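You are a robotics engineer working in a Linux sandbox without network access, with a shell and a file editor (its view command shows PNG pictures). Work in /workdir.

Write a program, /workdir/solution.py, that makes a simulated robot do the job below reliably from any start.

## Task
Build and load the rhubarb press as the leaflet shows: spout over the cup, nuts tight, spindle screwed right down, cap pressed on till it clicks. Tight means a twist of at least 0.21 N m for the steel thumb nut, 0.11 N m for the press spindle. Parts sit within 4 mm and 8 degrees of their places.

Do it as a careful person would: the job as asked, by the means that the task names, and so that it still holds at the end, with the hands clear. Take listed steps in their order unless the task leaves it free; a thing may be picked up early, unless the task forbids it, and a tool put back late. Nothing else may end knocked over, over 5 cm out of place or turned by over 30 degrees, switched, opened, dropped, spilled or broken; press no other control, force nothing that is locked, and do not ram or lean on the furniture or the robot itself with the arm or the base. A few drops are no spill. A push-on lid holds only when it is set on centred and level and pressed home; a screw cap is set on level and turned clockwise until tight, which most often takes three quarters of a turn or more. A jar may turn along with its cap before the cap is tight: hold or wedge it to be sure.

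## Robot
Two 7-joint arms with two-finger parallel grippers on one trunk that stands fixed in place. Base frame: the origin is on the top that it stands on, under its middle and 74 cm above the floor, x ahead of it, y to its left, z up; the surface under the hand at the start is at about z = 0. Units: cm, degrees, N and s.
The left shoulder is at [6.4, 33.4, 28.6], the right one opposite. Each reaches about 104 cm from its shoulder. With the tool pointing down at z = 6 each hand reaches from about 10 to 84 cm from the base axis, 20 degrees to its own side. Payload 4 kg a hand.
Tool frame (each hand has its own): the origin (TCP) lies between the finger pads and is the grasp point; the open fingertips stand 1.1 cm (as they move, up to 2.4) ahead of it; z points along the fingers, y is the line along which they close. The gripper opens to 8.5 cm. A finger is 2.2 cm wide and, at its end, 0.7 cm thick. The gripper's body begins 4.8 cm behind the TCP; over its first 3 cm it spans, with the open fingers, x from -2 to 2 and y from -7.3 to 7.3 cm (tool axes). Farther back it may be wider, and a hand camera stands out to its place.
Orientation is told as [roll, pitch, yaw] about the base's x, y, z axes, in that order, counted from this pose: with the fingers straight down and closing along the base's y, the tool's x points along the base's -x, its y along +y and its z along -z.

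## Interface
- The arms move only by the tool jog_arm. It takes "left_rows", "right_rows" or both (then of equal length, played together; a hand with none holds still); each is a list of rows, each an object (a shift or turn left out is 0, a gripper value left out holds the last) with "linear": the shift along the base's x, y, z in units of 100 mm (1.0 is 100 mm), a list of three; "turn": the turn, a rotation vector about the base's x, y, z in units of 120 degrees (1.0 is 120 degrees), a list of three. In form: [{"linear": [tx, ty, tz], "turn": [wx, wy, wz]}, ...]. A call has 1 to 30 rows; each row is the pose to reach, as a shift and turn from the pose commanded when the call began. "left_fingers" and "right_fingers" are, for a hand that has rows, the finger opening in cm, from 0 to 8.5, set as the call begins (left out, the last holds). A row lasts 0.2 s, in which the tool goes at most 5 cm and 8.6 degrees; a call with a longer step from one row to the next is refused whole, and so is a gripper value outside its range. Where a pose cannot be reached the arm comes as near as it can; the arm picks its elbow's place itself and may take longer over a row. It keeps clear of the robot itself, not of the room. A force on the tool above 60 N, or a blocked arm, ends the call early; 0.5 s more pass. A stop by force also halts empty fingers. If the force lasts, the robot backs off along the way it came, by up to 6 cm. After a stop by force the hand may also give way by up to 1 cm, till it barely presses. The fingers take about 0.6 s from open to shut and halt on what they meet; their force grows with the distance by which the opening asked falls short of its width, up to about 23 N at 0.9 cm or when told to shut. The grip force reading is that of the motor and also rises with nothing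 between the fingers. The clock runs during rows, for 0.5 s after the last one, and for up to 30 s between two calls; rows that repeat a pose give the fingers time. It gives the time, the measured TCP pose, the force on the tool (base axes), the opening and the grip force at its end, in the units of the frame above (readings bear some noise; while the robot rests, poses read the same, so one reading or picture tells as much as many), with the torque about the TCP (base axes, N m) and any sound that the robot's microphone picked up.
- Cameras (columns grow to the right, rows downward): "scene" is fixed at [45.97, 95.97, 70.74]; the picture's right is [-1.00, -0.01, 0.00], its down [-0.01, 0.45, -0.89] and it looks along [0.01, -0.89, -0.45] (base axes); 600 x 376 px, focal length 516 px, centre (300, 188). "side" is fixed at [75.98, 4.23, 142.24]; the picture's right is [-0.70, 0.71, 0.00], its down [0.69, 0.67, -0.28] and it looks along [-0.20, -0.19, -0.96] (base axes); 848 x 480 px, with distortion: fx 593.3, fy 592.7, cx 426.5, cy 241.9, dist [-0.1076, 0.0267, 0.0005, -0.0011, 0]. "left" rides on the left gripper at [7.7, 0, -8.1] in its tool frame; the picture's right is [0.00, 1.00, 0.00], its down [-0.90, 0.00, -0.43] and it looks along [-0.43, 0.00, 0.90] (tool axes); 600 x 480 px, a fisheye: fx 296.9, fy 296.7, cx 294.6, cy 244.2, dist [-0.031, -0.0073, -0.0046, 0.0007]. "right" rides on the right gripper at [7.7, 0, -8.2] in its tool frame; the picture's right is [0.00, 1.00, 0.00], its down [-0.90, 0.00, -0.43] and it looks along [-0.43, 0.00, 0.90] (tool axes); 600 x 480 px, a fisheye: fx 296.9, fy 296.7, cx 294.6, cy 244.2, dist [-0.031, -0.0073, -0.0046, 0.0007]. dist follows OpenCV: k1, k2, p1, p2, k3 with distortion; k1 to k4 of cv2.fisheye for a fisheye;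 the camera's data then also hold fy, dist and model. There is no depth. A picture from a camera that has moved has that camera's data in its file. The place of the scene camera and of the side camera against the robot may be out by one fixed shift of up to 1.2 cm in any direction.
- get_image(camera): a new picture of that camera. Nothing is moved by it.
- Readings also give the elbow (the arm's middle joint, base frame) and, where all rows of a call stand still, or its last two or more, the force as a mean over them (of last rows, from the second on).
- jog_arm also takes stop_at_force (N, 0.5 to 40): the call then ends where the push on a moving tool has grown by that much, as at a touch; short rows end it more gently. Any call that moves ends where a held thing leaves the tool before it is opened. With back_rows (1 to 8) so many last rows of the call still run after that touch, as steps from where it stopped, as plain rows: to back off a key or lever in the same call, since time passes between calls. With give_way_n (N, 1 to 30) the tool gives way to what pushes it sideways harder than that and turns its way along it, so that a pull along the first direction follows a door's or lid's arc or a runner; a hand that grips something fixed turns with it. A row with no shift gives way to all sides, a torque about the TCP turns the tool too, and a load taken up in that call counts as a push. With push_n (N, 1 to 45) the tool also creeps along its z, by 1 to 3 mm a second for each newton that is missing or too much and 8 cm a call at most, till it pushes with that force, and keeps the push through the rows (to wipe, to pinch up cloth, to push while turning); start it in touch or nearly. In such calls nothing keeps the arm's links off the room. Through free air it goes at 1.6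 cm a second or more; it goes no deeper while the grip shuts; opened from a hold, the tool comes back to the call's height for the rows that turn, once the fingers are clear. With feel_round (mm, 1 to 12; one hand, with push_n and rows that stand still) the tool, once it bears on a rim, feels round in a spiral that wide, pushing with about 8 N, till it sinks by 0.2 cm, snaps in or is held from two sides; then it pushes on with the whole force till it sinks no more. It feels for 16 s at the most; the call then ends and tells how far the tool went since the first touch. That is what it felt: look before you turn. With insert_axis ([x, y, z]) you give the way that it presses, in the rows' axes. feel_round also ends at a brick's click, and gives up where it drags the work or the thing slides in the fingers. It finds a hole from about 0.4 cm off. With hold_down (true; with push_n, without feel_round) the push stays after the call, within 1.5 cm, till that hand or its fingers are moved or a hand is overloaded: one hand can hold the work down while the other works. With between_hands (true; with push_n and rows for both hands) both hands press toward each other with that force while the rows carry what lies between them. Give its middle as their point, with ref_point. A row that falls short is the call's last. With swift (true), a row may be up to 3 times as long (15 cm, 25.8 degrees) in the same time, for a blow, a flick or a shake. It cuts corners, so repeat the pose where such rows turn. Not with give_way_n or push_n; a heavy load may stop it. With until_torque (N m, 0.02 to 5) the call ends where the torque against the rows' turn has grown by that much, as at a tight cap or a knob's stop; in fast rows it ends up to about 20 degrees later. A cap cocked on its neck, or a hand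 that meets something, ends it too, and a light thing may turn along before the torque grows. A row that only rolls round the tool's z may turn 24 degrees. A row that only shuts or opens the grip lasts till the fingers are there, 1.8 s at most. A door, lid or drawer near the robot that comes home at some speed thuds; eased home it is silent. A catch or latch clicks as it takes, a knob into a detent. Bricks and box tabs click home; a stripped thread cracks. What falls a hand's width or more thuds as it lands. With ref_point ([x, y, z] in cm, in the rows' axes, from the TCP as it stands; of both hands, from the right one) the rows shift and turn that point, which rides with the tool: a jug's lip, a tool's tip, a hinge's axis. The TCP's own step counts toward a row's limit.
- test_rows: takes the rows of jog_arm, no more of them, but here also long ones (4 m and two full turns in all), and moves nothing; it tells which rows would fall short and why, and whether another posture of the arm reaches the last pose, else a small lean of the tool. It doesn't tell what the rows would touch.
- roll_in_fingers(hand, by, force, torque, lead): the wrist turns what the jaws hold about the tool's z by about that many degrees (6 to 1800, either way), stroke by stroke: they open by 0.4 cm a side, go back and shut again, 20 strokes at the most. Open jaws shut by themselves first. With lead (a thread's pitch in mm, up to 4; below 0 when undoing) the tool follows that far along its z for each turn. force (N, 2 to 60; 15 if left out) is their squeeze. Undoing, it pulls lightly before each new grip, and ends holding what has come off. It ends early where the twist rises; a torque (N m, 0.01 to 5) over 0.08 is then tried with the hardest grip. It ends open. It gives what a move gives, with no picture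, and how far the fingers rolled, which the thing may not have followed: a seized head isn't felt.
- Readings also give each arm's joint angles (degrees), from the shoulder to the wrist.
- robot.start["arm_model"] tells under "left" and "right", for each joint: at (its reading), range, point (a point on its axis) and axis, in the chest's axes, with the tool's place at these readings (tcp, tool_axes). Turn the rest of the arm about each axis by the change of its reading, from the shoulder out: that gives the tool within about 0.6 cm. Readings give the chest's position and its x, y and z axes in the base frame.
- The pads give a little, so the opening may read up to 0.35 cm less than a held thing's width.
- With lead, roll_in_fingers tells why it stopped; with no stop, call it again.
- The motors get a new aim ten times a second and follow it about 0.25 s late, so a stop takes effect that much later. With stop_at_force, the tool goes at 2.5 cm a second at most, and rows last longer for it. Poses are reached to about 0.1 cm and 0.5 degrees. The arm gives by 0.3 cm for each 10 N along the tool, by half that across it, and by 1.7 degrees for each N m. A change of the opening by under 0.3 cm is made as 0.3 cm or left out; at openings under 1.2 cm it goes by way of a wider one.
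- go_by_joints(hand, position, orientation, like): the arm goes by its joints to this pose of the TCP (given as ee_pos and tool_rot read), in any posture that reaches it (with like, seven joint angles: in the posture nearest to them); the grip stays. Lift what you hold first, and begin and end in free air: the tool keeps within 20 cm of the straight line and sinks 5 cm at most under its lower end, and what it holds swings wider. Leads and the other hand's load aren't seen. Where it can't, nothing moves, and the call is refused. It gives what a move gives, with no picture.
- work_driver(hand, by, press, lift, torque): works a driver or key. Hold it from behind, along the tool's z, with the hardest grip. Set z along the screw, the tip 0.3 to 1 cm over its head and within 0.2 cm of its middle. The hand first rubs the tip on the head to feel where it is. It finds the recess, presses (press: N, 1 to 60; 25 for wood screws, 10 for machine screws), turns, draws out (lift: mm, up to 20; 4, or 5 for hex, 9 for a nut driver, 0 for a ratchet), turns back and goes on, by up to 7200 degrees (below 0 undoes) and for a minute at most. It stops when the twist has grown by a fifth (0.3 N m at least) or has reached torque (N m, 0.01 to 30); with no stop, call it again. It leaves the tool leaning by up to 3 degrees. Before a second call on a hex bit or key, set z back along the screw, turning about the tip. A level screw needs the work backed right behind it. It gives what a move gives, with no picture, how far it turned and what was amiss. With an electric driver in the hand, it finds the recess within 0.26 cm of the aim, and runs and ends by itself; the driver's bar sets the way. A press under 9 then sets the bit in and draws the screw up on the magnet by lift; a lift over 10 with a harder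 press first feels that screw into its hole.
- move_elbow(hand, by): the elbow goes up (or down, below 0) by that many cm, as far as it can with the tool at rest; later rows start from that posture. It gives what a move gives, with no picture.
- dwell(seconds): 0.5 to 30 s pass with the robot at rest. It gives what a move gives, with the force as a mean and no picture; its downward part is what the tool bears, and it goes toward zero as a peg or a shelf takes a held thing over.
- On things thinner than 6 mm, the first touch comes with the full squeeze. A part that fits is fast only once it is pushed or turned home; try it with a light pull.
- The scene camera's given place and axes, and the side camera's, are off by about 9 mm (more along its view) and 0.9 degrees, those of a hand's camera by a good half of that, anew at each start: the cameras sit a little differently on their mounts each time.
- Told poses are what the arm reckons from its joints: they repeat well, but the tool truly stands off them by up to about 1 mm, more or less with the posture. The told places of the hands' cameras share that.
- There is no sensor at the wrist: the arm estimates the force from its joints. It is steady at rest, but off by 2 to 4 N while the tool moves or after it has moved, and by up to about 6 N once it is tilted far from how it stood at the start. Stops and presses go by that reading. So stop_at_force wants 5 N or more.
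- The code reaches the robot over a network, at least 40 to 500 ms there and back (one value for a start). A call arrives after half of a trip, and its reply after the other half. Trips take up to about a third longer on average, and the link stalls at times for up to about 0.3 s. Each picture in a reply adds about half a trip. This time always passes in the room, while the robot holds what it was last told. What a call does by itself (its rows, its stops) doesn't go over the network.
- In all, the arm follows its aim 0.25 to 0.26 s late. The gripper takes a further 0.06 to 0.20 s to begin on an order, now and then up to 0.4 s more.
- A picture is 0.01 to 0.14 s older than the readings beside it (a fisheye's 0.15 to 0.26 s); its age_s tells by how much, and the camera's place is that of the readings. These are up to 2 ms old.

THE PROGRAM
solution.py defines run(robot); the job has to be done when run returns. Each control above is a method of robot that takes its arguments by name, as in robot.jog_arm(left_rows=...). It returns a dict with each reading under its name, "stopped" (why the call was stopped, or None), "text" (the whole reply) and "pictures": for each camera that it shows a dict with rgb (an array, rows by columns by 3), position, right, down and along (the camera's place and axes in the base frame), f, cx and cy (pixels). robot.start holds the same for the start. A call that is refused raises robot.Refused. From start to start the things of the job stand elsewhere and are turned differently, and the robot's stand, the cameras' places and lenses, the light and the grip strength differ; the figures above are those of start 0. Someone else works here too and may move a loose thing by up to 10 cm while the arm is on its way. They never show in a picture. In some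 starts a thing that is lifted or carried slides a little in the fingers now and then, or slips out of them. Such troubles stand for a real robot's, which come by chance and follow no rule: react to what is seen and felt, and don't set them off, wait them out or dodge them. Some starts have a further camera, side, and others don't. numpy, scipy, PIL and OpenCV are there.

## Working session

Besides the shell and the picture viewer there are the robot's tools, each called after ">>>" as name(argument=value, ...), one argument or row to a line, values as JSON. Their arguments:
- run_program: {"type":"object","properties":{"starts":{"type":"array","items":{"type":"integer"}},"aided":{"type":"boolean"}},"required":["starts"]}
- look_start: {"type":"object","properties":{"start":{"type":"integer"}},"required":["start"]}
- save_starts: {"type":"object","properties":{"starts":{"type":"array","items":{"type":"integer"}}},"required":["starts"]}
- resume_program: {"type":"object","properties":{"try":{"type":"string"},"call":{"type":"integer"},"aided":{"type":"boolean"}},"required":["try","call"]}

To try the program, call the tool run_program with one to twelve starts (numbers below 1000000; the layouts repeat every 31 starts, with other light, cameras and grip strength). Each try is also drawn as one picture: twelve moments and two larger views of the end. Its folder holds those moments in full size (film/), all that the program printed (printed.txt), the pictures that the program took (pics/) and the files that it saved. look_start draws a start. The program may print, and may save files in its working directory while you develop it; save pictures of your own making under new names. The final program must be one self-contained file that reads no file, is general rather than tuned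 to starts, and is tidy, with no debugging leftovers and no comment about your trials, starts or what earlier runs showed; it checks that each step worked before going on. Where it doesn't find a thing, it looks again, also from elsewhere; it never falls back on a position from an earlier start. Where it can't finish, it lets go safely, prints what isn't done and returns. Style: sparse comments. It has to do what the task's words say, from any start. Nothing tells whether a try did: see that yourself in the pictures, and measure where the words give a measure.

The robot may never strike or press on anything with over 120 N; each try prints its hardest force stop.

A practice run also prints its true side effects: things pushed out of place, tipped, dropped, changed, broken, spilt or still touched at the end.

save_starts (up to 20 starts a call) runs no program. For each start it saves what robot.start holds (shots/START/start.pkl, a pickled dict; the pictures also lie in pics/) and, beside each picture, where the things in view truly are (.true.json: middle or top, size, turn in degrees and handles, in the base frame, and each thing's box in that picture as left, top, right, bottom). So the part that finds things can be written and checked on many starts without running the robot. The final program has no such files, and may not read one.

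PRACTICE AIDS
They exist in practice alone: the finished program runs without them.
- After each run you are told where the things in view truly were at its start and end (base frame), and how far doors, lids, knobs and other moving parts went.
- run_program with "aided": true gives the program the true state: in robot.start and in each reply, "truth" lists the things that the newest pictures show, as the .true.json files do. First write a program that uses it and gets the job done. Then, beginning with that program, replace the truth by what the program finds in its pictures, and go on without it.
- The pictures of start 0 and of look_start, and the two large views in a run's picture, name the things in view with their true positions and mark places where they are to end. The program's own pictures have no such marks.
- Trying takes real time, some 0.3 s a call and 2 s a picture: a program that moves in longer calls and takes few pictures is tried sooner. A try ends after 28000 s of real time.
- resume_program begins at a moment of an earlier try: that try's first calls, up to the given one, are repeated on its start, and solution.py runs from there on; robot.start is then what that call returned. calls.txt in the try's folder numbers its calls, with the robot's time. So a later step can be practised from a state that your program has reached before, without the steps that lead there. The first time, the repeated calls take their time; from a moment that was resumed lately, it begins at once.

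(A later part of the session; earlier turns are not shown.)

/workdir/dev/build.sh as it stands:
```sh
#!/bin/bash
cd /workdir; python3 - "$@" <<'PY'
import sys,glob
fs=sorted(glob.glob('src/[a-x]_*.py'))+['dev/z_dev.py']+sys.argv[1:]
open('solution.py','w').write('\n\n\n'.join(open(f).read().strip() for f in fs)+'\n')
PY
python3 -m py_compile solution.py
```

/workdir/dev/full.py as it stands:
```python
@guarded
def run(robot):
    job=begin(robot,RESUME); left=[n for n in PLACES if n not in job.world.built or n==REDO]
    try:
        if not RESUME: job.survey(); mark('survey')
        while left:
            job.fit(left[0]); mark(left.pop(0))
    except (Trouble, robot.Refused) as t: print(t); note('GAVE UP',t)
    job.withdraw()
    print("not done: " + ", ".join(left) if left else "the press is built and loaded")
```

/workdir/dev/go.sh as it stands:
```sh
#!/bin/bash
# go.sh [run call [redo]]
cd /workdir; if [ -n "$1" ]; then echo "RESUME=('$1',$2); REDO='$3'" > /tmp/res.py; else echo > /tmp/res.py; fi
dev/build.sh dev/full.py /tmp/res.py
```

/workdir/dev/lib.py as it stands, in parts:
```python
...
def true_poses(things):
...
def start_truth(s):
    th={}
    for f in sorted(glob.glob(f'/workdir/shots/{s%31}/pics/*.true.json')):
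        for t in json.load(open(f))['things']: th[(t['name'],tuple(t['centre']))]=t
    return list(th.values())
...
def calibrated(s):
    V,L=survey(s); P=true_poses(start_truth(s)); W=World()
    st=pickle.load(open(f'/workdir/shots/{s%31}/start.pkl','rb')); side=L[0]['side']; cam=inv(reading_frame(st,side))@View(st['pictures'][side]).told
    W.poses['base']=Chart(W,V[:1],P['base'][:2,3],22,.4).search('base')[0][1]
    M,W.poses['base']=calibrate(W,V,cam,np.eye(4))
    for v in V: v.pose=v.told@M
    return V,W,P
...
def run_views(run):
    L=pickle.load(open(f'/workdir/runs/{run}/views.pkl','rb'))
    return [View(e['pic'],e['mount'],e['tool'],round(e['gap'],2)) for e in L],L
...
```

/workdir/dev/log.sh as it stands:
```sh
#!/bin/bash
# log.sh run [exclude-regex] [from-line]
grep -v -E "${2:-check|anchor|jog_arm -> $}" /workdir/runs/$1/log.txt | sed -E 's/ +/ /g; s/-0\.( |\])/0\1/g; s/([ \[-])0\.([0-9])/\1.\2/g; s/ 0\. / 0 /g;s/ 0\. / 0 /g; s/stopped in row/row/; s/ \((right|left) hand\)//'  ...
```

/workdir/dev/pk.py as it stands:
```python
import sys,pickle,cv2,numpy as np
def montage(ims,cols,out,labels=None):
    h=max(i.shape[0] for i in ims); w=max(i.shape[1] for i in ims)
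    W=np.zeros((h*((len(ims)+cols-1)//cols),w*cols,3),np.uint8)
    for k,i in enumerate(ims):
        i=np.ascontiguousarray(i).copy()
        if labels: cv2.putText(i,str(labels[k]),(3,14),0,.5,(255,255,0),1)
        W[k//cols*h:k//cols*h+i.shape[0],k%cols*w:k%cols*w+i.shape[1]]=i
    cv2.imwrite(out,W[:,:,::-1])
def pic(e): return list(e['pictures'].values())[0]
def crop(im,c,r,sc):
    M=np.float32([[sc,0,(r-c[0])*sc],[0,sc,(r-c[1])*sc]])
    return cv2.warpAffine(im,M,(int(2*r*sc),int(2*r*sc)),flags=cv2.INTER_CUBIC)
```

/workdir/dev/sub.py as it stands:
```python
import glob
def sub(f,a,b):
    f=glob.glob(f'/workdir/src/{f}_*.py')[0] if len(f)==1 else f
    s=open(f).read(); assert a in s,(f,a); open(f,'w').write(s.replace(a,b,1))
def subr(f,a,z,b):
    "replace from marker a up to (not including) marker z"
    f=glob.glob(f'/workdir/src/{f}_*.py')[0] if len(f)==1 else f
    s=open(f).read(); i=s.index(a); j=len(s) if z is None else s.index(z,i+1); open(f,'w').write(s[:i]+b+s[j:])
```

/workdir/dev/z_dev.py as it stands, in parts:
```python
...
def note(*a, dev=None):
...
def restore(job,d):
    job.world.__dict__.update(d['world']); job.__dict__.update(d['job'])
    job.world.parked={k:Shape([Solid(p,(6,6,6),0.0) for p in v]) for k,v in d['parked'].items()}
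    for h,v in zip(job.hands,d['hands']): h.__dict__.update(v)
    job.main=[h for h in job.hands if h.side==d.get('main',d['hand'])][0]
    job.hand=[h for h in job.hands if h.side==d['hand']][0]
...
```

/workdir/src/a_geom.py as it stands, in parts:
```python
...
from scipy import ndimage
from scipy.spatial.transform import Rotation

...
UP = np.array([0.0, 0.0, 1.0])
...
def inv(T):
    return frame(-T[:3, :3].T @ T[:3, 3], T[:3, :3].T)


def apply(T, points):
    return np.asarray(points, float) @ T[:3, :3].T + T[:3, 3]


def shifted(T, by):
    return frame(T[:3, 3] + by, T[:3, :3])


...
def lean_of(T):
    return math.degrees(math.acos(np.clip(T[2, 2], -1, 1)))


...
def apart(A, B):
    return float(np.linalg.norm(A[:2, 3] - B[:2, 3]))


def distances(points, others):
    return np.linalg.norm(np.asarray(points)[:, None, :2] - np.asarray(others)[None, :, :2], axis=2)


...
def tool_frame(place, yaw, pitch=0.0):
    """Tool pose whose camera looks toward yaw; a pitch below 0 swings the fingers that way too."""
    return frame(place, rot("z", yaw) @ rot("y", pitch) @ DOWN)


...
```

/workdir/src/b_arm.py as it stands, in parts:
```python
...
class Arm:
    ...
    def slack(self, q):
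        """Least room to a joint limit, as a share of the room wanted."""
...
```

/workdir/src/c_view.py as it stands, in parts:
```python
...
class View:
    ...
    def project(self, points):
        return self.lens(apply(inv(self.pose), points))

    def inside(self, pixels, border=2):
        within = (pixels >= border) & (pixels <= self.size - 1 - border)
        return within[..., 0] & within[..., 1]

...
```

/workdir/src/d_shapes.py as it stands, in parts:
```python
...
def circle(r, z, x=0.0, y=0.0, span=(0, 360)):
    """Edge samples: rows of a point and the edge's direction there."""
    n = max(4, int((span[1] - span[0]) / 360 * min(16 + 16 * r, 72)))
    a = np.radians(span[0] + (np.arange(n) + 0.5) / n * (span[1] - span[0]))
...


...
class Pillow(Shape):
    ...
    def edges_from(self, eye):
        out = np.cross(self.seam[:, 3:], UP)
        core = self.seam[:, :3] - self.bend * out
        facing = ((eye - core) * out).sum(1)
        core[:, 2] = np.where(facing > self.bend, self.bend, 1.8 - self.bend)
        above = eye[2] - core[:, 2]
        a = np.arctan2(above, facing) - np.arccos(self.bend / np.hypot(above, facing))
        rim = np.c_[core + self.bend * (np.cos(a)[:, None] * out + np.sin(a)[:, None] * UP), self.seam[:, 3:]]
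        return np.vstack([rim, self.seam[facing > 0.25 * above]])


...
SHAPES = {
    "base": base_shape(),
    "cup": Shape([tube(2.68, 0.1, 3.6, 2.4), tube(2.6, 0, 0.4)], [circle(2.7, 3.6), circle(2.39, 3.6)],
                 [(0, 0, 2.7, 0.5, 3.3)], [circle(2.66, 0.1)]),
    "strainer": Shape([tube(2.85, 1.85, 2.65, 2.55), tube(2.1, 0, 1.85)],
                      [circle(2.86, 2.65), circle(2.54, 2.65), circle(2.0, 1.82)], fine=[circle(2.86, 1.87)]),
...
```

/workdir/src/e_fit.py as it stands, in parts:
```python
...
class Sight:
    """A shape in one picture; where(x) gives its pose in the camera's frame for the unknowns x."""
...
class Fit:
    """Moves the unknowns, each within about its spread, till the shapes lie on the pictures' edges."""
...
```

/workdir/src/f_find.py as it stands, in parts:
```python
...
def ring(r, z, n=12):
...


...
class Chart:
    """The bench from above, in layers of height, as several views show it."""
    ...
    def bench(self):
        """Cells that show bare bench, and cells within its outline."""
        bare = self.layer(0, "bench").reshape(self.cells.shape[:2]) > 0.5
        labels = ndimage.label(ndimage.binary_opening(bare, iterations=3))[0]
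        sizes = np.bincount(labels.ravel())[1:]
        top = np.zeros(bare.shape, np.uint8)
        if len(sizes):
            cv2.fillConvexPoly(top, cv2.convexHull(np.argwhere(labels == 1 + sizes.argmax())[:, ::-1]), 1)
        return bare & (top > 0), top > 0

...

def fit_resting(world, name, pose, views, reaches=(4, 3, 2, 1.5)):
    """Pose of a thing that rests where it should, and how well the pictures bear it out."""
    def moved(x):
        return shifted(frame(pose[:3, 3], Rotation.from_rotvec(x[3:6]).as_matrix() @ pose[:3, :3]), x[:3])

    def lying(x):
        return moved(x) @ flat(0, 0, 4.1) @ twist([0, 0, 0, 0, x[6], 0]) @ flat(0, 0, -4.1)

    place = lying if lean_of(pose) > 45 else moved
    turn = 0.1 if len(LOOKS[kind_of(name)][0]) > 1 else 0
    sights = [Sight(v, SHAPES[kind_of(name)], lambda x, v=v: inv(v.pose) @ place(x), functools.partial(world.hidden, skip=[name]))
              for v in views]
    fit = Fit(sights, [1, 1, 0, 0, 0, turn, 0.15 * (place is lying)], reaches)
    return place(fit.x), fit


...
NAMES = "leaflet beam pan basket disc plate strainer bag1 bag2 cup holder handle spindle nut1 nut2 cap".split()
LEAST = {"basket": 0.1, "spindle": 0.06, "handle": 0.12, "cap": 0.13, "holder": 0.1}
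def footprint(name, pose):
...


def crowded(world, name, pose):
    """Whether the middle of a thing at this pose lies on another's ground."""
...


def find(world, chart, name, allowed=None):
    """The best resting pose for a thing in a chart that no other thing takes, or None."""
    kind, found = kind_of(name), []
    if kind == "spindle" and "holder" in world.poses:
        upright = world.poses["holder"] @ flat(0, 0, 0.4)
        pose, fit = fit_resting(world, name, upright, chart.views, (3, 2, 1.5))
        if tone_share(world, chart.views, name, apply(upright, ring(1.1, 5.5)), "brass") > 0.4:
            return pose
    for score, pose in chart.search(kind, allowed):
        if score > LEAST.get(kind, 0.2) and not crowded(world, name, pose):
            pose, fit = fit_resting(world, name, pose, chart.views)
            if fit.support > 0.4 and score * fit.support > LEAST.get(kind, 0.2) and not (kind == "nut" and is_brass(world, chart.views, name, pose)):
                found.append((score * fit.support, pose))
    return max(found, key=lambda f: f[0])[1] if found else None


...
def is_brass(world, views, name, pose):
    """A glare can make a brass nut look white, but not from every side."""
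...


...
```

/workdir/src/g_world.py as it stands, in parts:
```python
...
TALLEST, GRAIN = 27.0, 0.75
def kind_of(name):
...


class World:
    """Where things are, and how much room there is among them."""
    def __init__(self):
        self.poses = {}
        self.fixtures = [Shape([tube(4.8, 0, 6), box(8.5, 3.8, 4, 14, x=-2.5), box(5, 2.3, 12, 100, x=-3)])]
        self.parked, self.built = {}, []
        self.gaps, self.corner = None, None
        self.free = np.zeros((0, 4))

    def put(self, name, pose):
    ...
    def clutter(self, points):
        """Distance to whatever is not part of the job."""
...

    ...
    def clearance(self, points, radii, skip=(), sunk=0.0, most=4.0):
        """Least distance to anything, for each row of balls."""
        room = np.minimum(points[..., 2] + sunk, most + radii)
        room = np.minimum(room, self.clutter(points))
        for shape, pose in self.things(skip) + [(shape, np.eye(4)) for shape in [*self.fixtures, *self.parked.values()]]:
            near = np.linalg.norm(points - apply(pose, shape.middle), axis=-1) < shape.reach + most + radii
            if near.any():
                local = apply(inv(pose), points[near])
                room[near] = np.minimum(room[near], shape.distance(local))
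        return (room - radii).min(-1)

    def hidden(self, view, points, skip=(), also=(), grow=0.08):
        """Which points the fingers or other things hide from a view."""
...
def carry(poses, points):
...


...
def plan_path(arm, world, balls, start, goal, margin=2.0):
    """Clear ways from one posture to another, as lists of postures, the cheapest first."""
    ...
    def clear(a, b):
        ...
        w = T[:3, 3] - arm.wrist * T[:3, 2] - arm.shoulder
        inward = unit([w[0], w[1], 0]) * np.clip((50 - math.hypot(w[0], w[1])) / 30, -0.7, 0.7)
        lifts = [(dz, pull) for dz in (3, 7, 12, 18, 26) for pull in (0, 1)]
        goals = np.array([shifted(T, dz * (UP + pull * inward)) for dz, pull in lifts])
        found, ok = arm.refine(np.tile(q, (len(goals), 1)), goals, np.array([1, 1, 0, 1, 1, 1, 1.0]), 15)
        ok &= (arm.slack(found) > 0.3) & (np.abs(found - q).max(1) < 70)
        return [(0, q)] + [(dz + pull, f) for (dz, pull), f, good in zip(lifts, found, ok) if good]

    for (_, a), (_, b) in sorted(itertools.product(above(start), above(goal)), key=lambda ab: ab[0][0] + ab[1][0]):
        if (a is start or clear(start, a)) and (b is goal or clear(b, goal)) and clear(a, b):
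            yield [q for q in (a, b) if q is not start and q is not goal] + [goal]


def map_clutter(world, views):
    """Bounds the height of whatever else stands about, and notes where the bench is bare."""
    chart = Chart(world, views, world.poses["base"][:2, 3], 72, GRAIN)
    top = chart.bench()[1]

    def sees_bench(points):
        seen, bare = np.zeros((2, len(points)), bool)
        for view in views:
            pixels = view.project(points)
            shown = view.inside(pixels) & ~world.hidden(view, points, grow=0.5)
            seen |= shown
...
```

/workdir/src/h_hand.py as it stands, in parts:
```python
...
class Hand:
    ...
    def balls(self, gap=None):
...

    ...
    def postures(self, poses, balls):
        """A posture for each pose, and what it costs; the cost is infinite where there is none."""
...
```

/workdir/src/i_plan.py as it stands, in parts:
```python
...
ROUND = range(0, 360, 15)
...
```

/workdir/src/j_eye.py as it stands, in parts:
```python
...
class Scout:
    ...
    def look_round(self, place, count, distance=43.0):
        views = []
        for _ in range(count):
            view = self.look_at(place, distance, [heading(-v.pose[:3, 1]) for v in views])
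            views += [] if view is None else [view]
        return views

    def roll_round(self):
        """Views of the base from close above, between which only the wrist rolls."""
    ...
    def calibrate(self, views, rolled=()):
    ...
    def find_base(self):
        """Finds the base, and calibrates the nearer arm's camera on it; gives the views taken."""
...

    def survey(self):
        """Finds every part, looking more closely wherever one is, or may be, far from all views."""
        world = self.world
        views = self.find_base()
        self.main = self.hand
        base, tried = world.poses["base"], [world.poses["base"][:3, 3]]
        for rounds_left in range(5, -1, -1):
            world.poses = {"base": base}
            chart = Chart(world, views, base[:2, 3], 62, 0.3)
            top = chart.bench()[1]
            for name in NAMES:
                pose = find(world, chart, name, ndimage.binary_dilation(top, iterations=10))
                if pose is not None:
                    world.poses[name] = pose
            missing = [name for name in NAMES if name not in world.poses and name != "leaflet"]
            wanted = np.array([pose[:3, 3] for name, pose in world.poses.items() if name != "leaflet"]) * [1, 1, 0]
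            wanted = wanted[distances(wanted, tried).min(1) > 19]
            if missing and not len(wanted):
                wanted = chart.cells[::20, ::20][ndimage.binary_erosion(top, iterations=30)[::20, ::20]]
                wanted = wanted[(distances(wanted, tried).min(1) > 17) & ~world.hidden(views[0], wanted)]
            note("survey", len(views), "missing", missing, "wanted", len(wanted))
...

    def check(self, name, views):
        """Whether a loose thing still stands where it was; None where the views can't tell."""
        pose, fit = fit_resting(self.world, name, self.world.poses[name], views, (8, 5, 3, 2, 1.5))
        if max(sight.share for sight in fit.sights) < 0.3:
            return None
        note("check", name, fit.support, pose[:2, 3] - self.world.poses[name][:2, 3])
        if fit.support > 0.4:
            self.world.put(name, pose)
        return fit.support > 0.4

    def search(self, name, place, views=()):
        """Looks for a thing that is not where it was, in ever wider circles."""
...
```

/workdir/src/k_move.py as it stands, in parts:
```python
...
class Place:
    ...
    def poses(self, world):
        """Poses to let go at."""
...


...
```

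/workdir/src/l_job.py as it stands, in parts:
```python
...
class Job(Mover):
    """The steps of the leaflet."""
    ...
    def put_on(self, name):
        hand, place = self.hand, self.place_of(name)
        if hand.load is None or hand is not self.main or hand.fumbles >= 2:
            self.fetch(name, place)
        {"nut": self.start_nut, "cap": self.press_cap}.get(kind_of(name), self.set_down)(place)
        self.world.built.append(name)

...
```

```bash
cd /workdir; dev/log.sh 029_start0; tail -8 runs/029_start0/calls.txt | cut -c1-330; dev/log.sh 029_start4 | head -30;  for s in 3 24; do dev/log.sh 029_start$s 'check|anchor|jog_arm -> $|load|seat|lowered|gripped|force'; done
```

```text
[8|p3] calibrated 3 [-.29 -.19 -.12 -.2 -.1 .05] [ 44.37 -31.3 0 ]
[8|p3] survey 3 missing ['strainer', 'holder', 'cap'] wanted 10
[15|p6] survey 6 missing [] wanted 4
[21|p8] survey 8 missing ['bag2'] wanted 55
[29|p10] survey 10 missing ['bag2'] wanted 10
[34|p12] survey 12 missing ['bag2'] wanted 4
[39|p13] go_by_joints -> the right forearm leant on something, up to 57 N | hardest press of base, trunk or arm so far: 54 N | stops so far: 1 | stopped: the ar
[39|p13] GAVE UP stopped on the way: stopped: the arm was blocked (forearm on something outside); the commanded pose is now the measured one
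[40|p13] jog_arm -> the right forearm leant on something, up to 31 N | hardest press of base, trunk or arm so far: 54 N | stops so far: 2 | row 2: the arm was b
34 107.2 s get_image
35 125.5 s go_by_joints
36 126.4 s go_by_joints
37 126.5 s get_image
38 132.1 s go_by_joints
39 134.0 s go_by_joints
40 134.8 s jog_arm
41 138.4 s go_by_joints
[9|p3] calibrated 3 [-.19 -.12 -.87 -.46 .23 .19] [45.6 45.03 0 ]
[9|p3] survey 3 missing ['plate'] wanted 11
[15|p6] survey 6 missing ['plate', 'spindle'] wanted 2
[19|p8] survey 8 missing ['spindle'] wanted 50
[26|p11] survey 11 missing ['spindle'] wanted 7
[31|p13] survey 13 missing ['bag1', 'bag2', 'spindle', 'cap'] wanted 0
[38|p16] calibrated 6 [-.67 -.2 -.98 -.42 .11 -.53] [45.33 44.55 0 ]
[38|p16] MARK survey 124 s
[38|p16] ways cup [(33, 20), (34, 20), (34, 20)]
[44|p17] gripped cup 5.40 [-1.2 -.4 .3]
[45|p18]#1 seat cup .61 [-.14 .01 -.03 0 -.07 0 ]
[48|p19]#2 load cup .60 .01 .67 False
[52|p20]#4 load cup .63 -.00 .67 False
[55|p20] jog_arm -> row 10: force
[55|p20] lowered .01 [-1.8 -.8 .3]
[59|p21]#7 inspect cup .85 .96 [-.03 -9.63] .00
[59|p21] MARK cup 137 s
[59|p21] ways strainer [(45, 0), (45, 0), (45, 0)]
[65|p22] gripped strainer 5.68 [-1.7 -2.3 .2]
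[66|p23]#8 seat strainer .73 [ .01 -.01 -.03 .03 -.07 0 ]
[69|p24]#9 load strainer .75 -.10 .81 False
[73|p25]#11 load strainer .77 -.13 .78 False
[76|p25] jog_arm -> row 9: force
[76|p25] lowered .16 [-2.2 -1.3 1.5]
[80|p26]#14 inspect strainer .95 .96 [ .03 -9.5 ] .00
[80|p26] MARK strainer 150 s
[80|p26] ways pan [(20, 0), (20, 0), (20, 0)]
[86|p27] gripped pan .40 [ 1.2 -2.5 -.5]
[87|p28]#15 seat pan .75 [-.06 .04 -.02 -.1 0 .74]
[91|p29]#16 load pan .71 .02 .74 False
[8|p3] calibrated 3 [ .16 .04 .35 0 .27 .05] [ 58.69 -31.22 0 ]
[8|p3] survey 3 missing ['strainer', 'holder', 'spindle', 'cap'] wanted 8
[16|p6] survey 6 missing [] wanted 3
[23|p9] survey 9 missing ['bag2'] wanted 50
[28|p11] survey 11 missing ['bag2'] wanted 12
[32|p13] survey 13 missing ['bag2'] wanted 1
[32|p13] survey 13 missing ['bag2'] wanted 0
[32|p13] calibrated 3 [ .15 .04 .35 0 .29 .08] [ 58.68 -31.22 0 ]
[32|p13] MARK survey 140 s
[32|p13] ways cup [(13, 0), (13, 0), (13, 0)]
[53|p18]#7 inspect cup .89 .96 [ 0 -9.56] .00
[53|p18] MARK cup 157 s
[53|p18] ways strainer [(44, 0), (44, 0), (44, 0)]
[74|p23]#14 inspect strainer .94 .96 [-.04 -9.5 ] .00
[74|p23] MARK strainer 170 s
[74|p23] ways pan [(27, 10), (28, 10), (30, 10)]
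[96|p28]#21 inspect pan .91 .96 [-.04 .02] .11
[96|p28] MARK pan 185 s
[96|p28] ways basket [(41, 45), (42, 45), (43, 45)]
[117|p33]#28 inspect basket .71 .97 [-.15 0 ] -.56
[117|p33] MARK basket 201 s
[117|p33] ways bag1 [(11, 0), (19, 10), (23, 10)]
[138|p38]#35 inspect bag1 .65 .49 [ .07 -.01] .99
[138|p38] MARK bag1 213 s
[138|p38] ways disc [(16, 0), (16, 0), (16, 0)]
[160|p43]#42 inspect disc .70 .60 [.03 .06] .00
[160|p43] MARK disc 224 s
[160|p43] EXC KeyError('bag2') plan:1352 < fetch:1545 < put_on:1743 < fit:1798 < run:1911 < run:1894
[8|p3] calibrated 3 [ .21 -.2 -.65 -.45 .28 -.13] [ 22.75 -45.65 0 ]
[8|p3] survey 3 missing ['strainer'] wanted 12
[14|p6] survey 6 missing [] wanted 3
[17|p7] survey 7 missing ['bag2'] wanted 57
[20|p8] survey 8 missing ['bag2'] wanted 22
[28|p11] survey 11 missing ['bag2', 'handle', 'cap'] wanted 0
[37|p14] calibrated 6 [ .18 -.24 -.7 -.26 .24 -.47] [ 22.61 -45.76 0 ]
[37|p14] MARK survey 136 s
[37|p14] ways cup [(42, 32), (43, 32), (43, 32)]
[60|p19]#7 inspect cup .84 .96 [-.06 -9.44] .00
[60|p19] MARK cup 150 s
[60|p19] ways strainer [(78, 32), (78, 32), (78, 32)]
[82|p24]#14 inspect strainer .91 .96 [-.07 -9.48] .00
[82|p24] MARK strainer 164 s
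[82|p24] ways pan [(17, 0), (17, 0), (21, 0)]
[105|p29]#21 inspect pan .93 .96 [.08 .07] -1.16
[105|p29] MARK pan 181 s
[105|p29] ways basket [(3, 0), (3, 0), (3, 0)]
[126|p34]#28 inspect basket .77 .97 [ .01 -.02] -.53
[126|p34] MARK basket 195 s
[126|p34] ways bag1 [(4, 0), (11, 0), (15, 10)]
[149|p39]#35 inspect bag1 .65 .49 [-.06 .03] -1.24
[149|p39] MARK bag1 207 s
[149|p39] ways disc [(17, 0), (17, 0), (17, 0)]
[169|p44]#42 inspect disc .68 .51 [-.02 -.04] .00
[169|p44] MARK disc 217 s
[169|p44] EXC KeyError('bag2') plan:1352 < fetch:1545 < put_on:1743 < fit:1798 < run:1911 < run:1894
```

View /workdir/runs/029_start0/film.png

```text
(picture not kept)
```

```bash
cd /workdir; cat > dev/fs.py <<'E'
exec(open('/workdir/dev/lib.py').read())
def load(run):
    s=int(run.split('start')[1])
    if run.startswith('010'):
        V,W,P=calibrated(s); return V,W,P
    V,L=run_views(run); P=true_poses(start_truth(s))
    n=next((i for i,e in enumerate(L) if e['gap']<8),len(L)); V=[v for v in V[:n] if v.pose[2,3]>34]
    W=World(); W.poses['base']=L[3]['poses']['base']
    for v in V: v.pose=v.told@L[3]['mount']
    return V,W,P
E
cat > /tmp/a.py <<'E'
exec(open('/workdir/dev/fs.py').read())
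for run in ('029_start4','029_start24'):
  V,W,P=load(run)
  for k in (6,len(V)):
    ch=Chart(W,V[:k],W.poses['base'][:2,3],62,.3)
    for kind in ('bag','cap','spindle','handle','nut'):
        out=[]
        for score,pose in ch.search(kind,most=3):
            p,fit=fit_resting(W,kind,pose,V[:k]); d=min(apart(p,T) for n,T in P.items() if kind_of(n)==kind)
            near=sorted(V[:k],key=lambda v:np.linalg.norm(v.pose[:3,3]-pose[:3,3]))[:3]
            out.append(f"{score:.2f}x{fit.support:.2f}/{fit_resting(W,kind,pose,near)[1].support:.2f}@{d:.1f}")
        print(run,k,kind,*out)
E
python3 /tmp/a.py
```

```text
029_start4 6 bag 0.75x0.48/0.59@0.8 0.74x0.45/0.50@0.7 0.15x0.58/0.83@9.1
029_start4 6 cap 0.34x0.55/0.42@1.1 0.12x0.44/0.56@48.9 0.12x0.37/0.31@7.9
029_start4 6 spindle 0.30x0.34/0.43@3.5 0.27x0.38/0.38@92.7 0.21x0.30/0.26@91.9
029_start4 6 handle 0.37x0.62/0.61@0.8 0.14x0.39/0.39@59.8 0.09x0.20/0.20@51.5
029_start4 6 nut 0.56x0.62/0.83@0.8 0.53x0.71/0.81@60.1 0.52x0.66/0.86@0.8
029_start4 13 bag 0.68x0.39/0.59@0.8 0.59x0.39/0.49@0.3 0.17x0.53/0.83@9.1
029_start4 13 cap 0.26x0.44/0.57@1.0 0.18x0.43/0.49@80.4 0.12x0.37/0.51@49.1
029_start4 13 spindle 0.28x0.35/0.43@3.6 0.16x0.29/0.29@97.5 0.14x0.26/0.23@88.4
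029_start4 13 handle 0.27x0.47/0.44@0.8 0.10x0.17/0.25@51.6 0.09x0.21/0.27@85.2
029_start4 13 nut 0.51x0.53/0.83@0.8 0.44x0.55/0.86@0.8 0.38x0.57/0.49@66.2
029_start24 6 bag 0.77x0.43/0.48@0.2 0.76x0.47/0.55@0.2 0.15x0.34/0.36@42.0
029_start24 6 cap 0.47x0.69/0.67@0.4 0.19x0.48/0.52@57.5 0.17x0.41/0.43@49.8
029_start24 6 spindle 0.13x0.43/0.45@58.7 0.12x0.26/0.29@11.6 0.11x0.23/0.25@11.9
029_start24 6 handle 0.55x0.63/0.66@0.4 0.17x0.27/0.25@40.1 0.16x0.32/0.40@44.1
029_start24 6 nut 0.58x0.66/0.63@0.3 0.50x0.66/0.63@0.3 0.37x0.82/0.82@68.5
029_start24 11 bag 0.72x0.42/0.55@0.1 0.69x0.36/0.48@0.3 0.14x0.31/0.36@42.0
029_start24 11 cap 0.47x0.30/0.50@0.4 0.16x0.50/0.59@92.4 0.16x0.38/0.54@57.5
029_start24 11 spindle 0.12x0.43/0.45@58.7 0.10x0.29/0.48@14.7 0.08x0.36/0.42@13.7
029_start24 11 handle 0.45x0.35/0.57@0.4 0.14x0.28/0.40@44.1 0.14x0.25/0.34@43.0
029_start24 11 nut 0.49x0.45/0.61@0.3 0.48x0.45/0.60@0.3 0.37x0.82/0.82@68.5
```

```bash
cd /workdir; python3 - <<'E'
import sys; sys.path.insert(0,'dev')
from sub import *
sub('d','return np.vstack([rim, self.seam[facing > 0.25 * above]])','return np.vstack([rim, self.seam[(facing > 0.25 * above) & (above < 22)]])')
sub('f','''def fit_resting(world''','''def best_views(world, name, pose, views):
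    """The three views that show most of a thing from nearest by."""
    points = apply(pose, SHAPES[kind_of(name)].cloud)

    def merit(view):
        seen = view.inside(view.project(points)) & ~world.hidden(view, points, [name])
        return seen.mean() / np.linalg.norm(view.pose[:3, 3] - pose[:3, 3])

    return sorted(views, key=merit)[-3:]


def fit_resting(world''')
sub('f','''              for v in views]
    fit = Fit(sights, [1, 1, 0''','''              for v in best_views(world, name, pose, views)]
    fit = Fit(sights, [1, 1, 0''')
E
cat >> dev/fs.py <<'E'
def evaluate(run,ks=None):
    V,W,P=load(run); base=W.poses['base']
    for k in ks or (len(V),):
        W.poses={'base':base}; ch=Chart(W,V[:k],base[:2,3],62,.3); top=ch.bench()[1]; out=[]
        allowed=ndimage.binary_dilation(top,iterations=10)
        for name in NAMES:
            kind=kind_of(name); good=bad=(0,0); pose=find(W,ch,name,allowed)
            T=[T for n,T in P.items() if kind_of(n)==kind]
            mid=lambda p:apply(p,SHAPES[kind].middle)[:2] if kind=='spindle' else p[:2,3]
            dist=lambda p:min(np.linalg.norm(mid(p)-t[:2,3]) for t in T) if T else 0
            if not(kind=='spindle' and pose is not None and lean_of(pose)<45):
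              for score,c in ch.search(kind,allowed):
                if score>.05 and not crowded(W,name,c):
                    c,fit=fit_resting(W,name,c,ch.views); e=(score*fit.support,fit.support)
                    if kind=='nut' and is_brass(W,ch.views,name,c): continue
                    if (dist(c)<2.5 if T else pose is not None and apart(pose,c)<2): good=max(good,e)
                    else: bad=max(bad,e)
              least=LEAST.get(kind,.2)
              if good[0]<1.35*least or good[1]<.48 or bad[0]>.7*good[0] or bad[0]>least: out.append(f"{name} {good[0]:.2f}/{good[1]:.2f} vs {bad[0]:.2f}/{bad[1]:.2f}")
            if pose is None: out.append('MISSING '+name)
            else:
                W.poses[name]=pose
                if dist(pose)>2.5: out.append(f'WRONG {name} {dist(pose):.0f}')
        print(run,k,'; '.join(out).replace('0.','.'),flush=True)
if __name__=='__main__' and len(sys.argv)>1 and sys.argv[0].endswith('fs.py'):
    for r in sys.argv[1:]: evaluate(r)
E
(python3 dev/fs.py 029_start{0,3,4,24} 025_start14 010_start{11,12} > /tmp/o1 2>&1 & python3 dev/fs.py 010_start{15,19,29,7,9} > /tmp/o2 2>&1; wait); cat /tmp/o1 /tmp/o2
```

```text
029_start0 13 cap .40/.66 vs .13/.51
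029_start3 13 leaflet .36/.46 vs .14/.35
029_start4 13 leaflet .34/.47 vs .15/.44; beam .26/.37 vs .00/.00; MISSING beam; plate .26/.43 vs .00/.00; cup .33/.48 vs .00/.00; holder .13/.48 vs .02/.27; handle .12/.44 vs .02/.31; MISSING handle; spindle .12/.41 vs .05/.29; cap .12/.48 vs .09/.49; MISSING cap
029_start24 11 leaflet .00/.00 vs .23/.35; MISSING leaflet; strainer .30/.46 vs .00/.00; bag1 .33/.48 vs .04/.32; bag2 .31/.43 vs .04/.32
025_start14 8 leaflet .30/.37 vs .15/.46; MISSING leaflet; bag2 .39/.48 vs .04/.30
010_start11 7 spindle .31/.58 vs .09/.34; cap .39/.69 vs .16/.61
Traceback (most recent call last):
  File "/workdir/dev/fs.py", line 36, in <module>
    for r in sys.argv[1:]: evaluate(r)
                           ~~~~~~~~^^^
  File "/workdir/dev/fs.py", line 12, in evaluate
    V,W,P=load(run); base=W.poses['base']
          ~~~~^^^^^
  File "/workdir/dev/fs.py", line 5, in load
    V,W,P=calibrated(s); return V,W,P
          ~~~~~~~~~~^^^
  File "<string>", line 46, in calibrated
  File "<string>", line 40, in survey
IndexError: list index out of range
Traceback (most recent call last):
  File "/workdir/dev/fs.py", line 36, in <module>
    for r in sys.argv[1:]: evaluate(r)
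                           ~~~~~~~~^^^
  File "/workdir/dev/fs.py", line 12, in evaluate
    V,W,P=load(run); base=W.poses['base']
          ~~~~^^^^^
  File "/workdir/dev/fs.py", line 5, in load
    V,W,P=calibrated(s); return V,W,P
          ~~~~~~~~~~^^^
  File "<string>", line 46, in calibrated
  File "<string>", line 40, in survey
IndexError: list index out of range
```

```bash
cd /workdir; cat >> dev/lib.py <<'E'
def job_at(run,call):
    import types
    g=globals(); keep=g['note']; exec(open('/workdir/dev/z_dev.py').read(),g); g['note']=lambda *a,**k:print(*map(fmt,a))
    d=pickle.load(open(f'/workdir/runs/{run}/state{call}.pkl','rb')); d['world']['gaps']=np.float32(d['world']['gaps'])
    r=types.SimpleNamespace(start=pickle.load(open(f'/workdir/runs/{run}/start.pkl','rb')),Refused=KeyError)
    job=Job(r); restore(job,d); job.hand.reply.update(d['reply']); return job
def height_map(W,out='/workdir/pics/m1.png'):
    h=(W.gaps<0).sum(2)*GRAIN; im=cv2.applyColorMap(np.uint8(np.clip(h*9,0,255)),cv2.COLORMAP_VIRIDIS); im=cv2.resize(im,None,fx=4,fy=4,interpolation=0)
    px=lambda p:np.int32((p-W.corner[:2])/GRAIN*4)
    for n,T in W.poses.items(): cv2.polylines(im,[px(footprint(n,T)[:,0])],True,(255,255,255))
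    for p in ((6.4,33.4),(6.4,-33.4),(0,0)): cv2.circle(im,tuple(map(int,px(np.array(p)))),25,(0,0,255))
    if getattr(W,'walls',None) is not None:
        g=np.dstack(np.meshgrid(*[np.arange(len(im))/4*GRAIN]*2))+W.corner[:2]; im[(g@W.walls[:,:2].T+W.walls[:,2]).max(-1)>0]//=2
    cv2.imwrite(out,im[::-1]); return im[::-1,:,::-1]
E
cat > /tmp/a.py <<'E'
exec(open('/workdir/dev/lib.py').read())
job=job_at('029_start3',32); W=job.world; h=job.hand
above=W.poses['base'][:3,3]+24*UP; poses=np.array([tool_frame(above,y) for y in ROUND]); b=h.balls()
print(h.joints,h.pose[:3,3]); print(h.postures(poses,b)[1]); print(W.clearance(carry(poses,b[:,:3]),b[:,3]))
montage([height_map(W),height_map(job_at('029_start24',37).world)],2,'/workdir/pics/m1.png')
E
python3 /tmp/a.py
```

```text
[  83.6   26.4   -0.7   73.5    9.3   84.3 -115.6] [15.55 13.75 30.38]
[22.04 10.43  0.    0.    0.    0.    0.    0.    0.    0.    0.    0.    0.    0.    0.    0.    0.    0.    0.    0.    0.    0.    0.    4.24]
[4. 4. 4. 4. 4. 4. 4. 4. 4. 4. 4. 4. 4. 4. 4. 4. 4. 4. 4. 4. 4. 4. 4. 4.]
```

View /workdir/pics/m1.png

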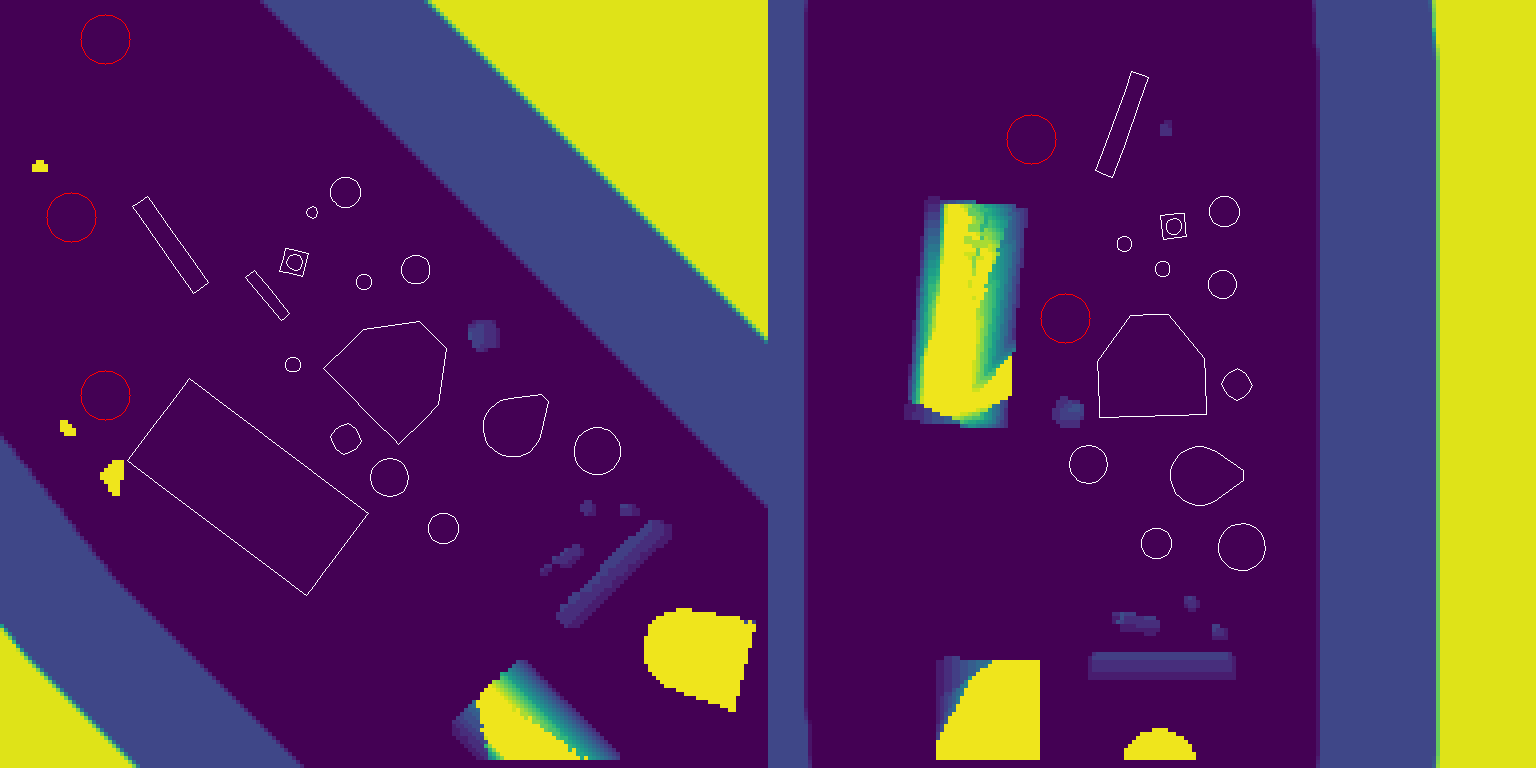

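```bash
cd /workdir; python3 - <<'E'
import sys; sys.path.insert(0,'dev')
from sub import *
sub('a','from scipy.spatial.transform','from scipy.spatial import ConvexHull\nfrom scipy.spatial.transform')
subr('g','    for (_, a), (_, b) in sorted(','\n\ndef map_clutter','''    ends = [(a, b) for (_, a), (_, b) in sorted(itertools.product(above(start), above(goal)), key=lambda ab: ab[0][0] + ab[1][0])]
    ends = [(a, b) for a, b in ends if (a is start or clear(start, a)) and (b is goal or clear(b, goal))]
    for a, b in ends:
        if clear(a, b):
            yield [q for q in (a, b) if q is not start and q is not goal] + [goal]
    random = np.random.default_rng(0)
    for a, b in ends[::max(len(ends) // 12, 1)]:
        detours = a + random.random((40, 1)) * (b - a) + random.normal(size=(40, 7)) * [15, 10, 5, 15, 5, 15, 60]
        for via in detours[(room(detours) > margin) & (arm.slack(detours) > 0.5)][:12]:
            if clear(a, via) and clear(via, b):
                yield [q for q in (a, via, b) if q is not start and q is not goal] + [goal]
''')
sub('g','''    ends = [(a, b) for (_, a), (_, b) in sorted(itertools.product(above(start), above(goal)), key=lambda ab: ab[0][0] + ab[1][0])]
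    ends = [(a, b) for a, b in ends if (a is start or clear(start, a)) and (b is goal or clear(b, goal))]
    for a, b in ends:
        if clear(a, b):
            yield [q for q in (a, b) if q is not start and q is not goal] + [goal]
''','''    ends = []
    for (_, a), (_, b) in sorted(itertools.product(above(start), above(goal)), key=lambda ab: ab[0][0] + ab[1][0]):
        if (a is start or clear(start, a)) and (b is goal or clear(b, goal)):
            ends.append((a, b))
            if clear(a, b):
                yield [q for q in (a, b) if q is not start and q is not goal] + [goal]
''')
sub('g','''        self.gaps, self.corner = None, None
''','''        self.gaps, self.corner = None, None
        self.walls = np.array([[0, 0, -np.inf]])
''')
sub('g','''        room = np.minimum(room, self.clutter(points))
''','''        room = np.minimum(room, self.clutter(points))
        room = np.minimum(room, -(points[..., :2] @ self.walls[:, :2].T + self.walls[:, 2]).max(-1))
''')
sub('g','''def map_clutter(world, views):''','''def map_walls(world, bench, shoulders):
    """Walls may rise wherever the bench ends, but not where the leaflet's reader would stand."""
    inside = [bench[:, :2], *(ring(20, 0)[:, :2] + shoulder[:2] for shoulder in shoulders)]
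    if "leaflet" in world.poses:
        inside.append(bench[:, :2] - 35 * world.poses["leaflet"][:2, 1])
    corners = cv2.approxPolyDP(cv2.convexHull(np.float32(np.vstack(inside))), 1.5, True)
    world.walls = ConvexHull(corners[:, 0]).equations


def map_clutter(world, views, shoulders):''')
sub('g','''    top = chart.bench()[1]

    def sees''','''    top = chart.bench()[1]
    map_walls(world, chart.cells[top], shoulders)

    def sees''')
# per-view shifts
sub('f','''    sights = [Sight(v, SHAPES[kind_of(name)], lambda x, v=v: inv(v.pose) @ place(x), functools.partial(world.hidden, skip=[name]))
              for v in best_views(world, name, pose, views)]
    fit = Fit(sights, [1, 1, 0, 0, 0, turn, 0.15 * (place is lying)], reaches)''','''    views = best_views(world, name, pose, views)
    sights = [Sight(v, SHAPES[kind_of(name)], lambda x, v=v, i=i: inv(v.pose) @ shifted(place(x), [*x[7 + 2 * i:9 + 2 * i], 0]),
                    functools.partial(world.hidden, skip=[name])) for i, v in enumerate(views)]
    fit = Fit(sights, [1, 1, 0, 0, 0, turn, 0.15 * (place is lying)] + [0.1 * (len(views) > 1)] * 2 * len(views), reaches)''')
subr('j','    def survey(self):','    def check(','''    def take_stock(self, views):
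        """Finds all that the views show; gives points spread over the bench."""
        world = self.world
        for view in views:
            view.pose = view.told @ self.hand.mount
        world.poses = {"base": world.poses["base"]}
        chart = Chart(world, views, world.poses["base"][:2, 3], 62, 0.3)
        top = chart.bench()[1]
        for name in NAMES:
            pose = find(world, chart, name, ndimage.binary_dilation(top, iterations=10))
            if pose is not None:
                world.poses[name] = pose
        map_clutter(world, views, [hand.arm.shoulder for hand in self.hands])
        return chart.cells[::20, ::20][ndimage.binary_erosion(top, iterations=30)[::20, ::20]]

    def survey(self):
        """Finds every part, looking more closely wherever one is, or may be, far from all views."""
        world = self.world
        views = self.find_base()
        self.main = self.hand
        bench, tried = self.take_stock(views), [world.poses["base"][:3, 3]]
        self.calibrate(views, self.roll_round())
        for _ in range(5):
            missing = [name for name in NAMES if name not in world.poses and name not in ("leaflet", "holder")]
            wanted = np.array([pose[:3, 3] for name, pose in world.poses.items() if name != "leaflet"]) * [1, 1, 0]
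            wanted = wanted[distances(wanted, tried).min(1) > 19]
            if missing and not len(wanted):
                wanted = bench[(distances(bench, tried).min(1) > 17) & ~world.hidden(views[0], bench)]
            note("survey", len(views), "missing", missing, "wanted", len(wanted))
            if not len(wanted):
                break
            for _ in range(3):
                if len(wanted):
                    near = distances(wanted, wanted) < 17
                    group = near[np.argmax(near.sum(1) - 0.1 * distances(wanted, tried[:1])[:, 0])]
                    tried.append(wanted[group].mean(0))
                    views += self.look_round(tried[-1], 1, 41)
                    wanted = wanted[~group]
            bench = self.take_stock(views)

''')
sub('l','''        if hand.load is None or hand is not self.main''','''        if hand.load is None and name not in self.world.poses:
            self.search(name, self.world.poses["base"][:3, 3])
        if hand.load is None or hand is not self.main''')
sub('dev/fs.py',"W=World(); W.poses['base']=L[3]['poses']['base']\n    for v in V: v.pose=v.told@L[3]['mount']","e=L[min(n,len(L)-1)]; W=World(); W.poses['base']=e['poses']['base']\n    for v in V: v.pose=v.told@e['mount']")
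E
cat > /tmp/a.py <<'E'
exec(open('/workdir/dev/fs.py').read())
job=job_at('029_start3',32); W=job.world; h=job.hand
above=W.poses['base'][:3,3]+24*UP; poses=np.array([tool_frame(above,y) for y in ROUND]); b=h.balls()
q=h.postures(poses,b)[0]; t=time.time()
for i in np.argsort(np.abs(q-h.joints).max(1))[:2]: print(next(plan_path(h.arm,W,b,h.joints,q[i]),None),time.time()-t)
ims=[]
for run,c in (('029_start3',32),('029_start24',37),('029_start4',38),('025_start14',29)):
    job=job_at(run,c); V=load(run)[0]; map_clutter(job.world,V[:3],[h.arm.shoulder for h in job.hands]); ims.append(cv2.resize(height_map(job.world),(400,400)))
montage(ims,4,'/workdir/pics/m1.png')
E
(python3 dev/fs.py 029_start{0,3,4,24} 025_start14 > /tmp/o1 2>&1 & python3 /tmp/a.py; wait); cat /tmp/o1; ls runs/*/survey.pkl
```

```text
[array([  60.93,   30.61,    1.48,   83.97,    3.  ,   73.92, -143.89]), array([   1.88,   32.59,    0.  ,   74.18,   -0.01,   73.22, -166.86])] 0.4804561138153076
[array([  60.93,   30.61,    1.48,   83.97,    3.  ,   73.92, -143.27]), array([   1.88,   32.59,    0.  ,   74.18,   -0.01,   73.22, -151.86])] 1.1088457107543945
029_start0 13 cap .43/.71 vs .14/.55
029_start3 13 
029_start4 13 leaflet .38/.47 vs .18/.55
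029_start24 11 leaflet .29/.41 vs .22/.46; bag2 .33/.47 vs .06/.41
025_start14 8 leaflet .52/.62 vs .23/.55
runs/009_start24/survey.pkl
runs/010_start0/survey.pkl
runs/010_start11/survey.pkl
runs/010_start19/survey.pkl
runs/010_start29/survey.pkl
runs/010_start3/survey.pkl
runs/010_start4/survey.pkl
runs/010_start9/survey.pkl
```

View /workdir/pics/m1.png

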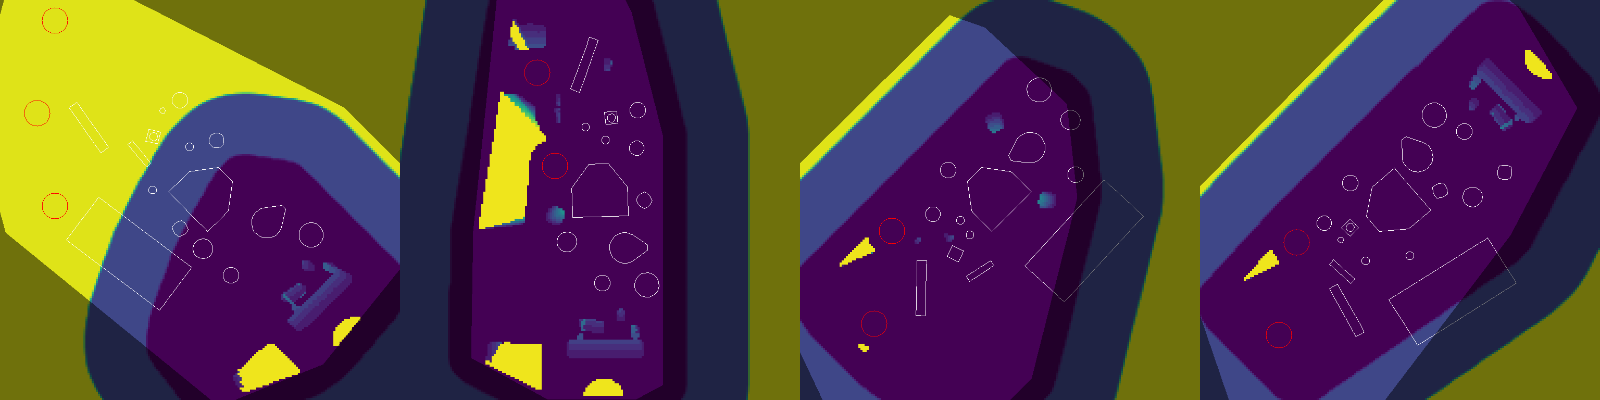

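```bash
cd /workdir; python3 - <<'E'
import sys; sys.path.insert(0,'dev')
from sub import *
subr('f','        sizes = np.bincount(labels','        return bare &','''        broad = (np.bincount(labels.ravel()) * self.step ** 2 > 120)[labels] & (labels > 0)
        top = np.zeros(bare.shape, np.uint8)
        if broad.any():
            cv2.fillConvexPoly(top, cv2.convexHull(np.argwhere(broad)[:, ::-1]), 1)
''')
sub('f','if fit.support > 0.4 and score','if fit.support > 0.35 and score')
subr('g','    inside = [bench','    corners = ','''    inside = [bench[:, :2], *(ring(20, 0)[:, :2] + shoulder[:2] for shoulder in shoulders)]
    for name, pose in world.poses.items():
        if name == "leaflet":
            front = pose[:2, 1] * np.sign(pose[:2, 1] @ (world.poses["base"] - pose)[:2, 3])
            inside.append(bench[:, :2] + 35 * front)
        else:
            inside.append(ring(12, 0)[:, :2] + pose[:2, 3])
''')
E
cat > /tmp/a.py <<'E'
exec(open('/workdir/dev/fs.py').read())
ims=[]
for run,c in (('029_start3',32),('029_start24',37),('029_start4',38),('025_start14',29)):
    job=job_at(run,c); V=load(run)[0]; job.hand.mount=inv(V[0].told)@V[0].pose
    job.take_stock(V[:3]); ims.append(cv2.resize(height_map(job.world),(400,400)))
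montage(ims,4,'/workdir/pics/m1.png')
E
python3 /tmp/a.py; dev/go.sh
```

```text
(no output)
```

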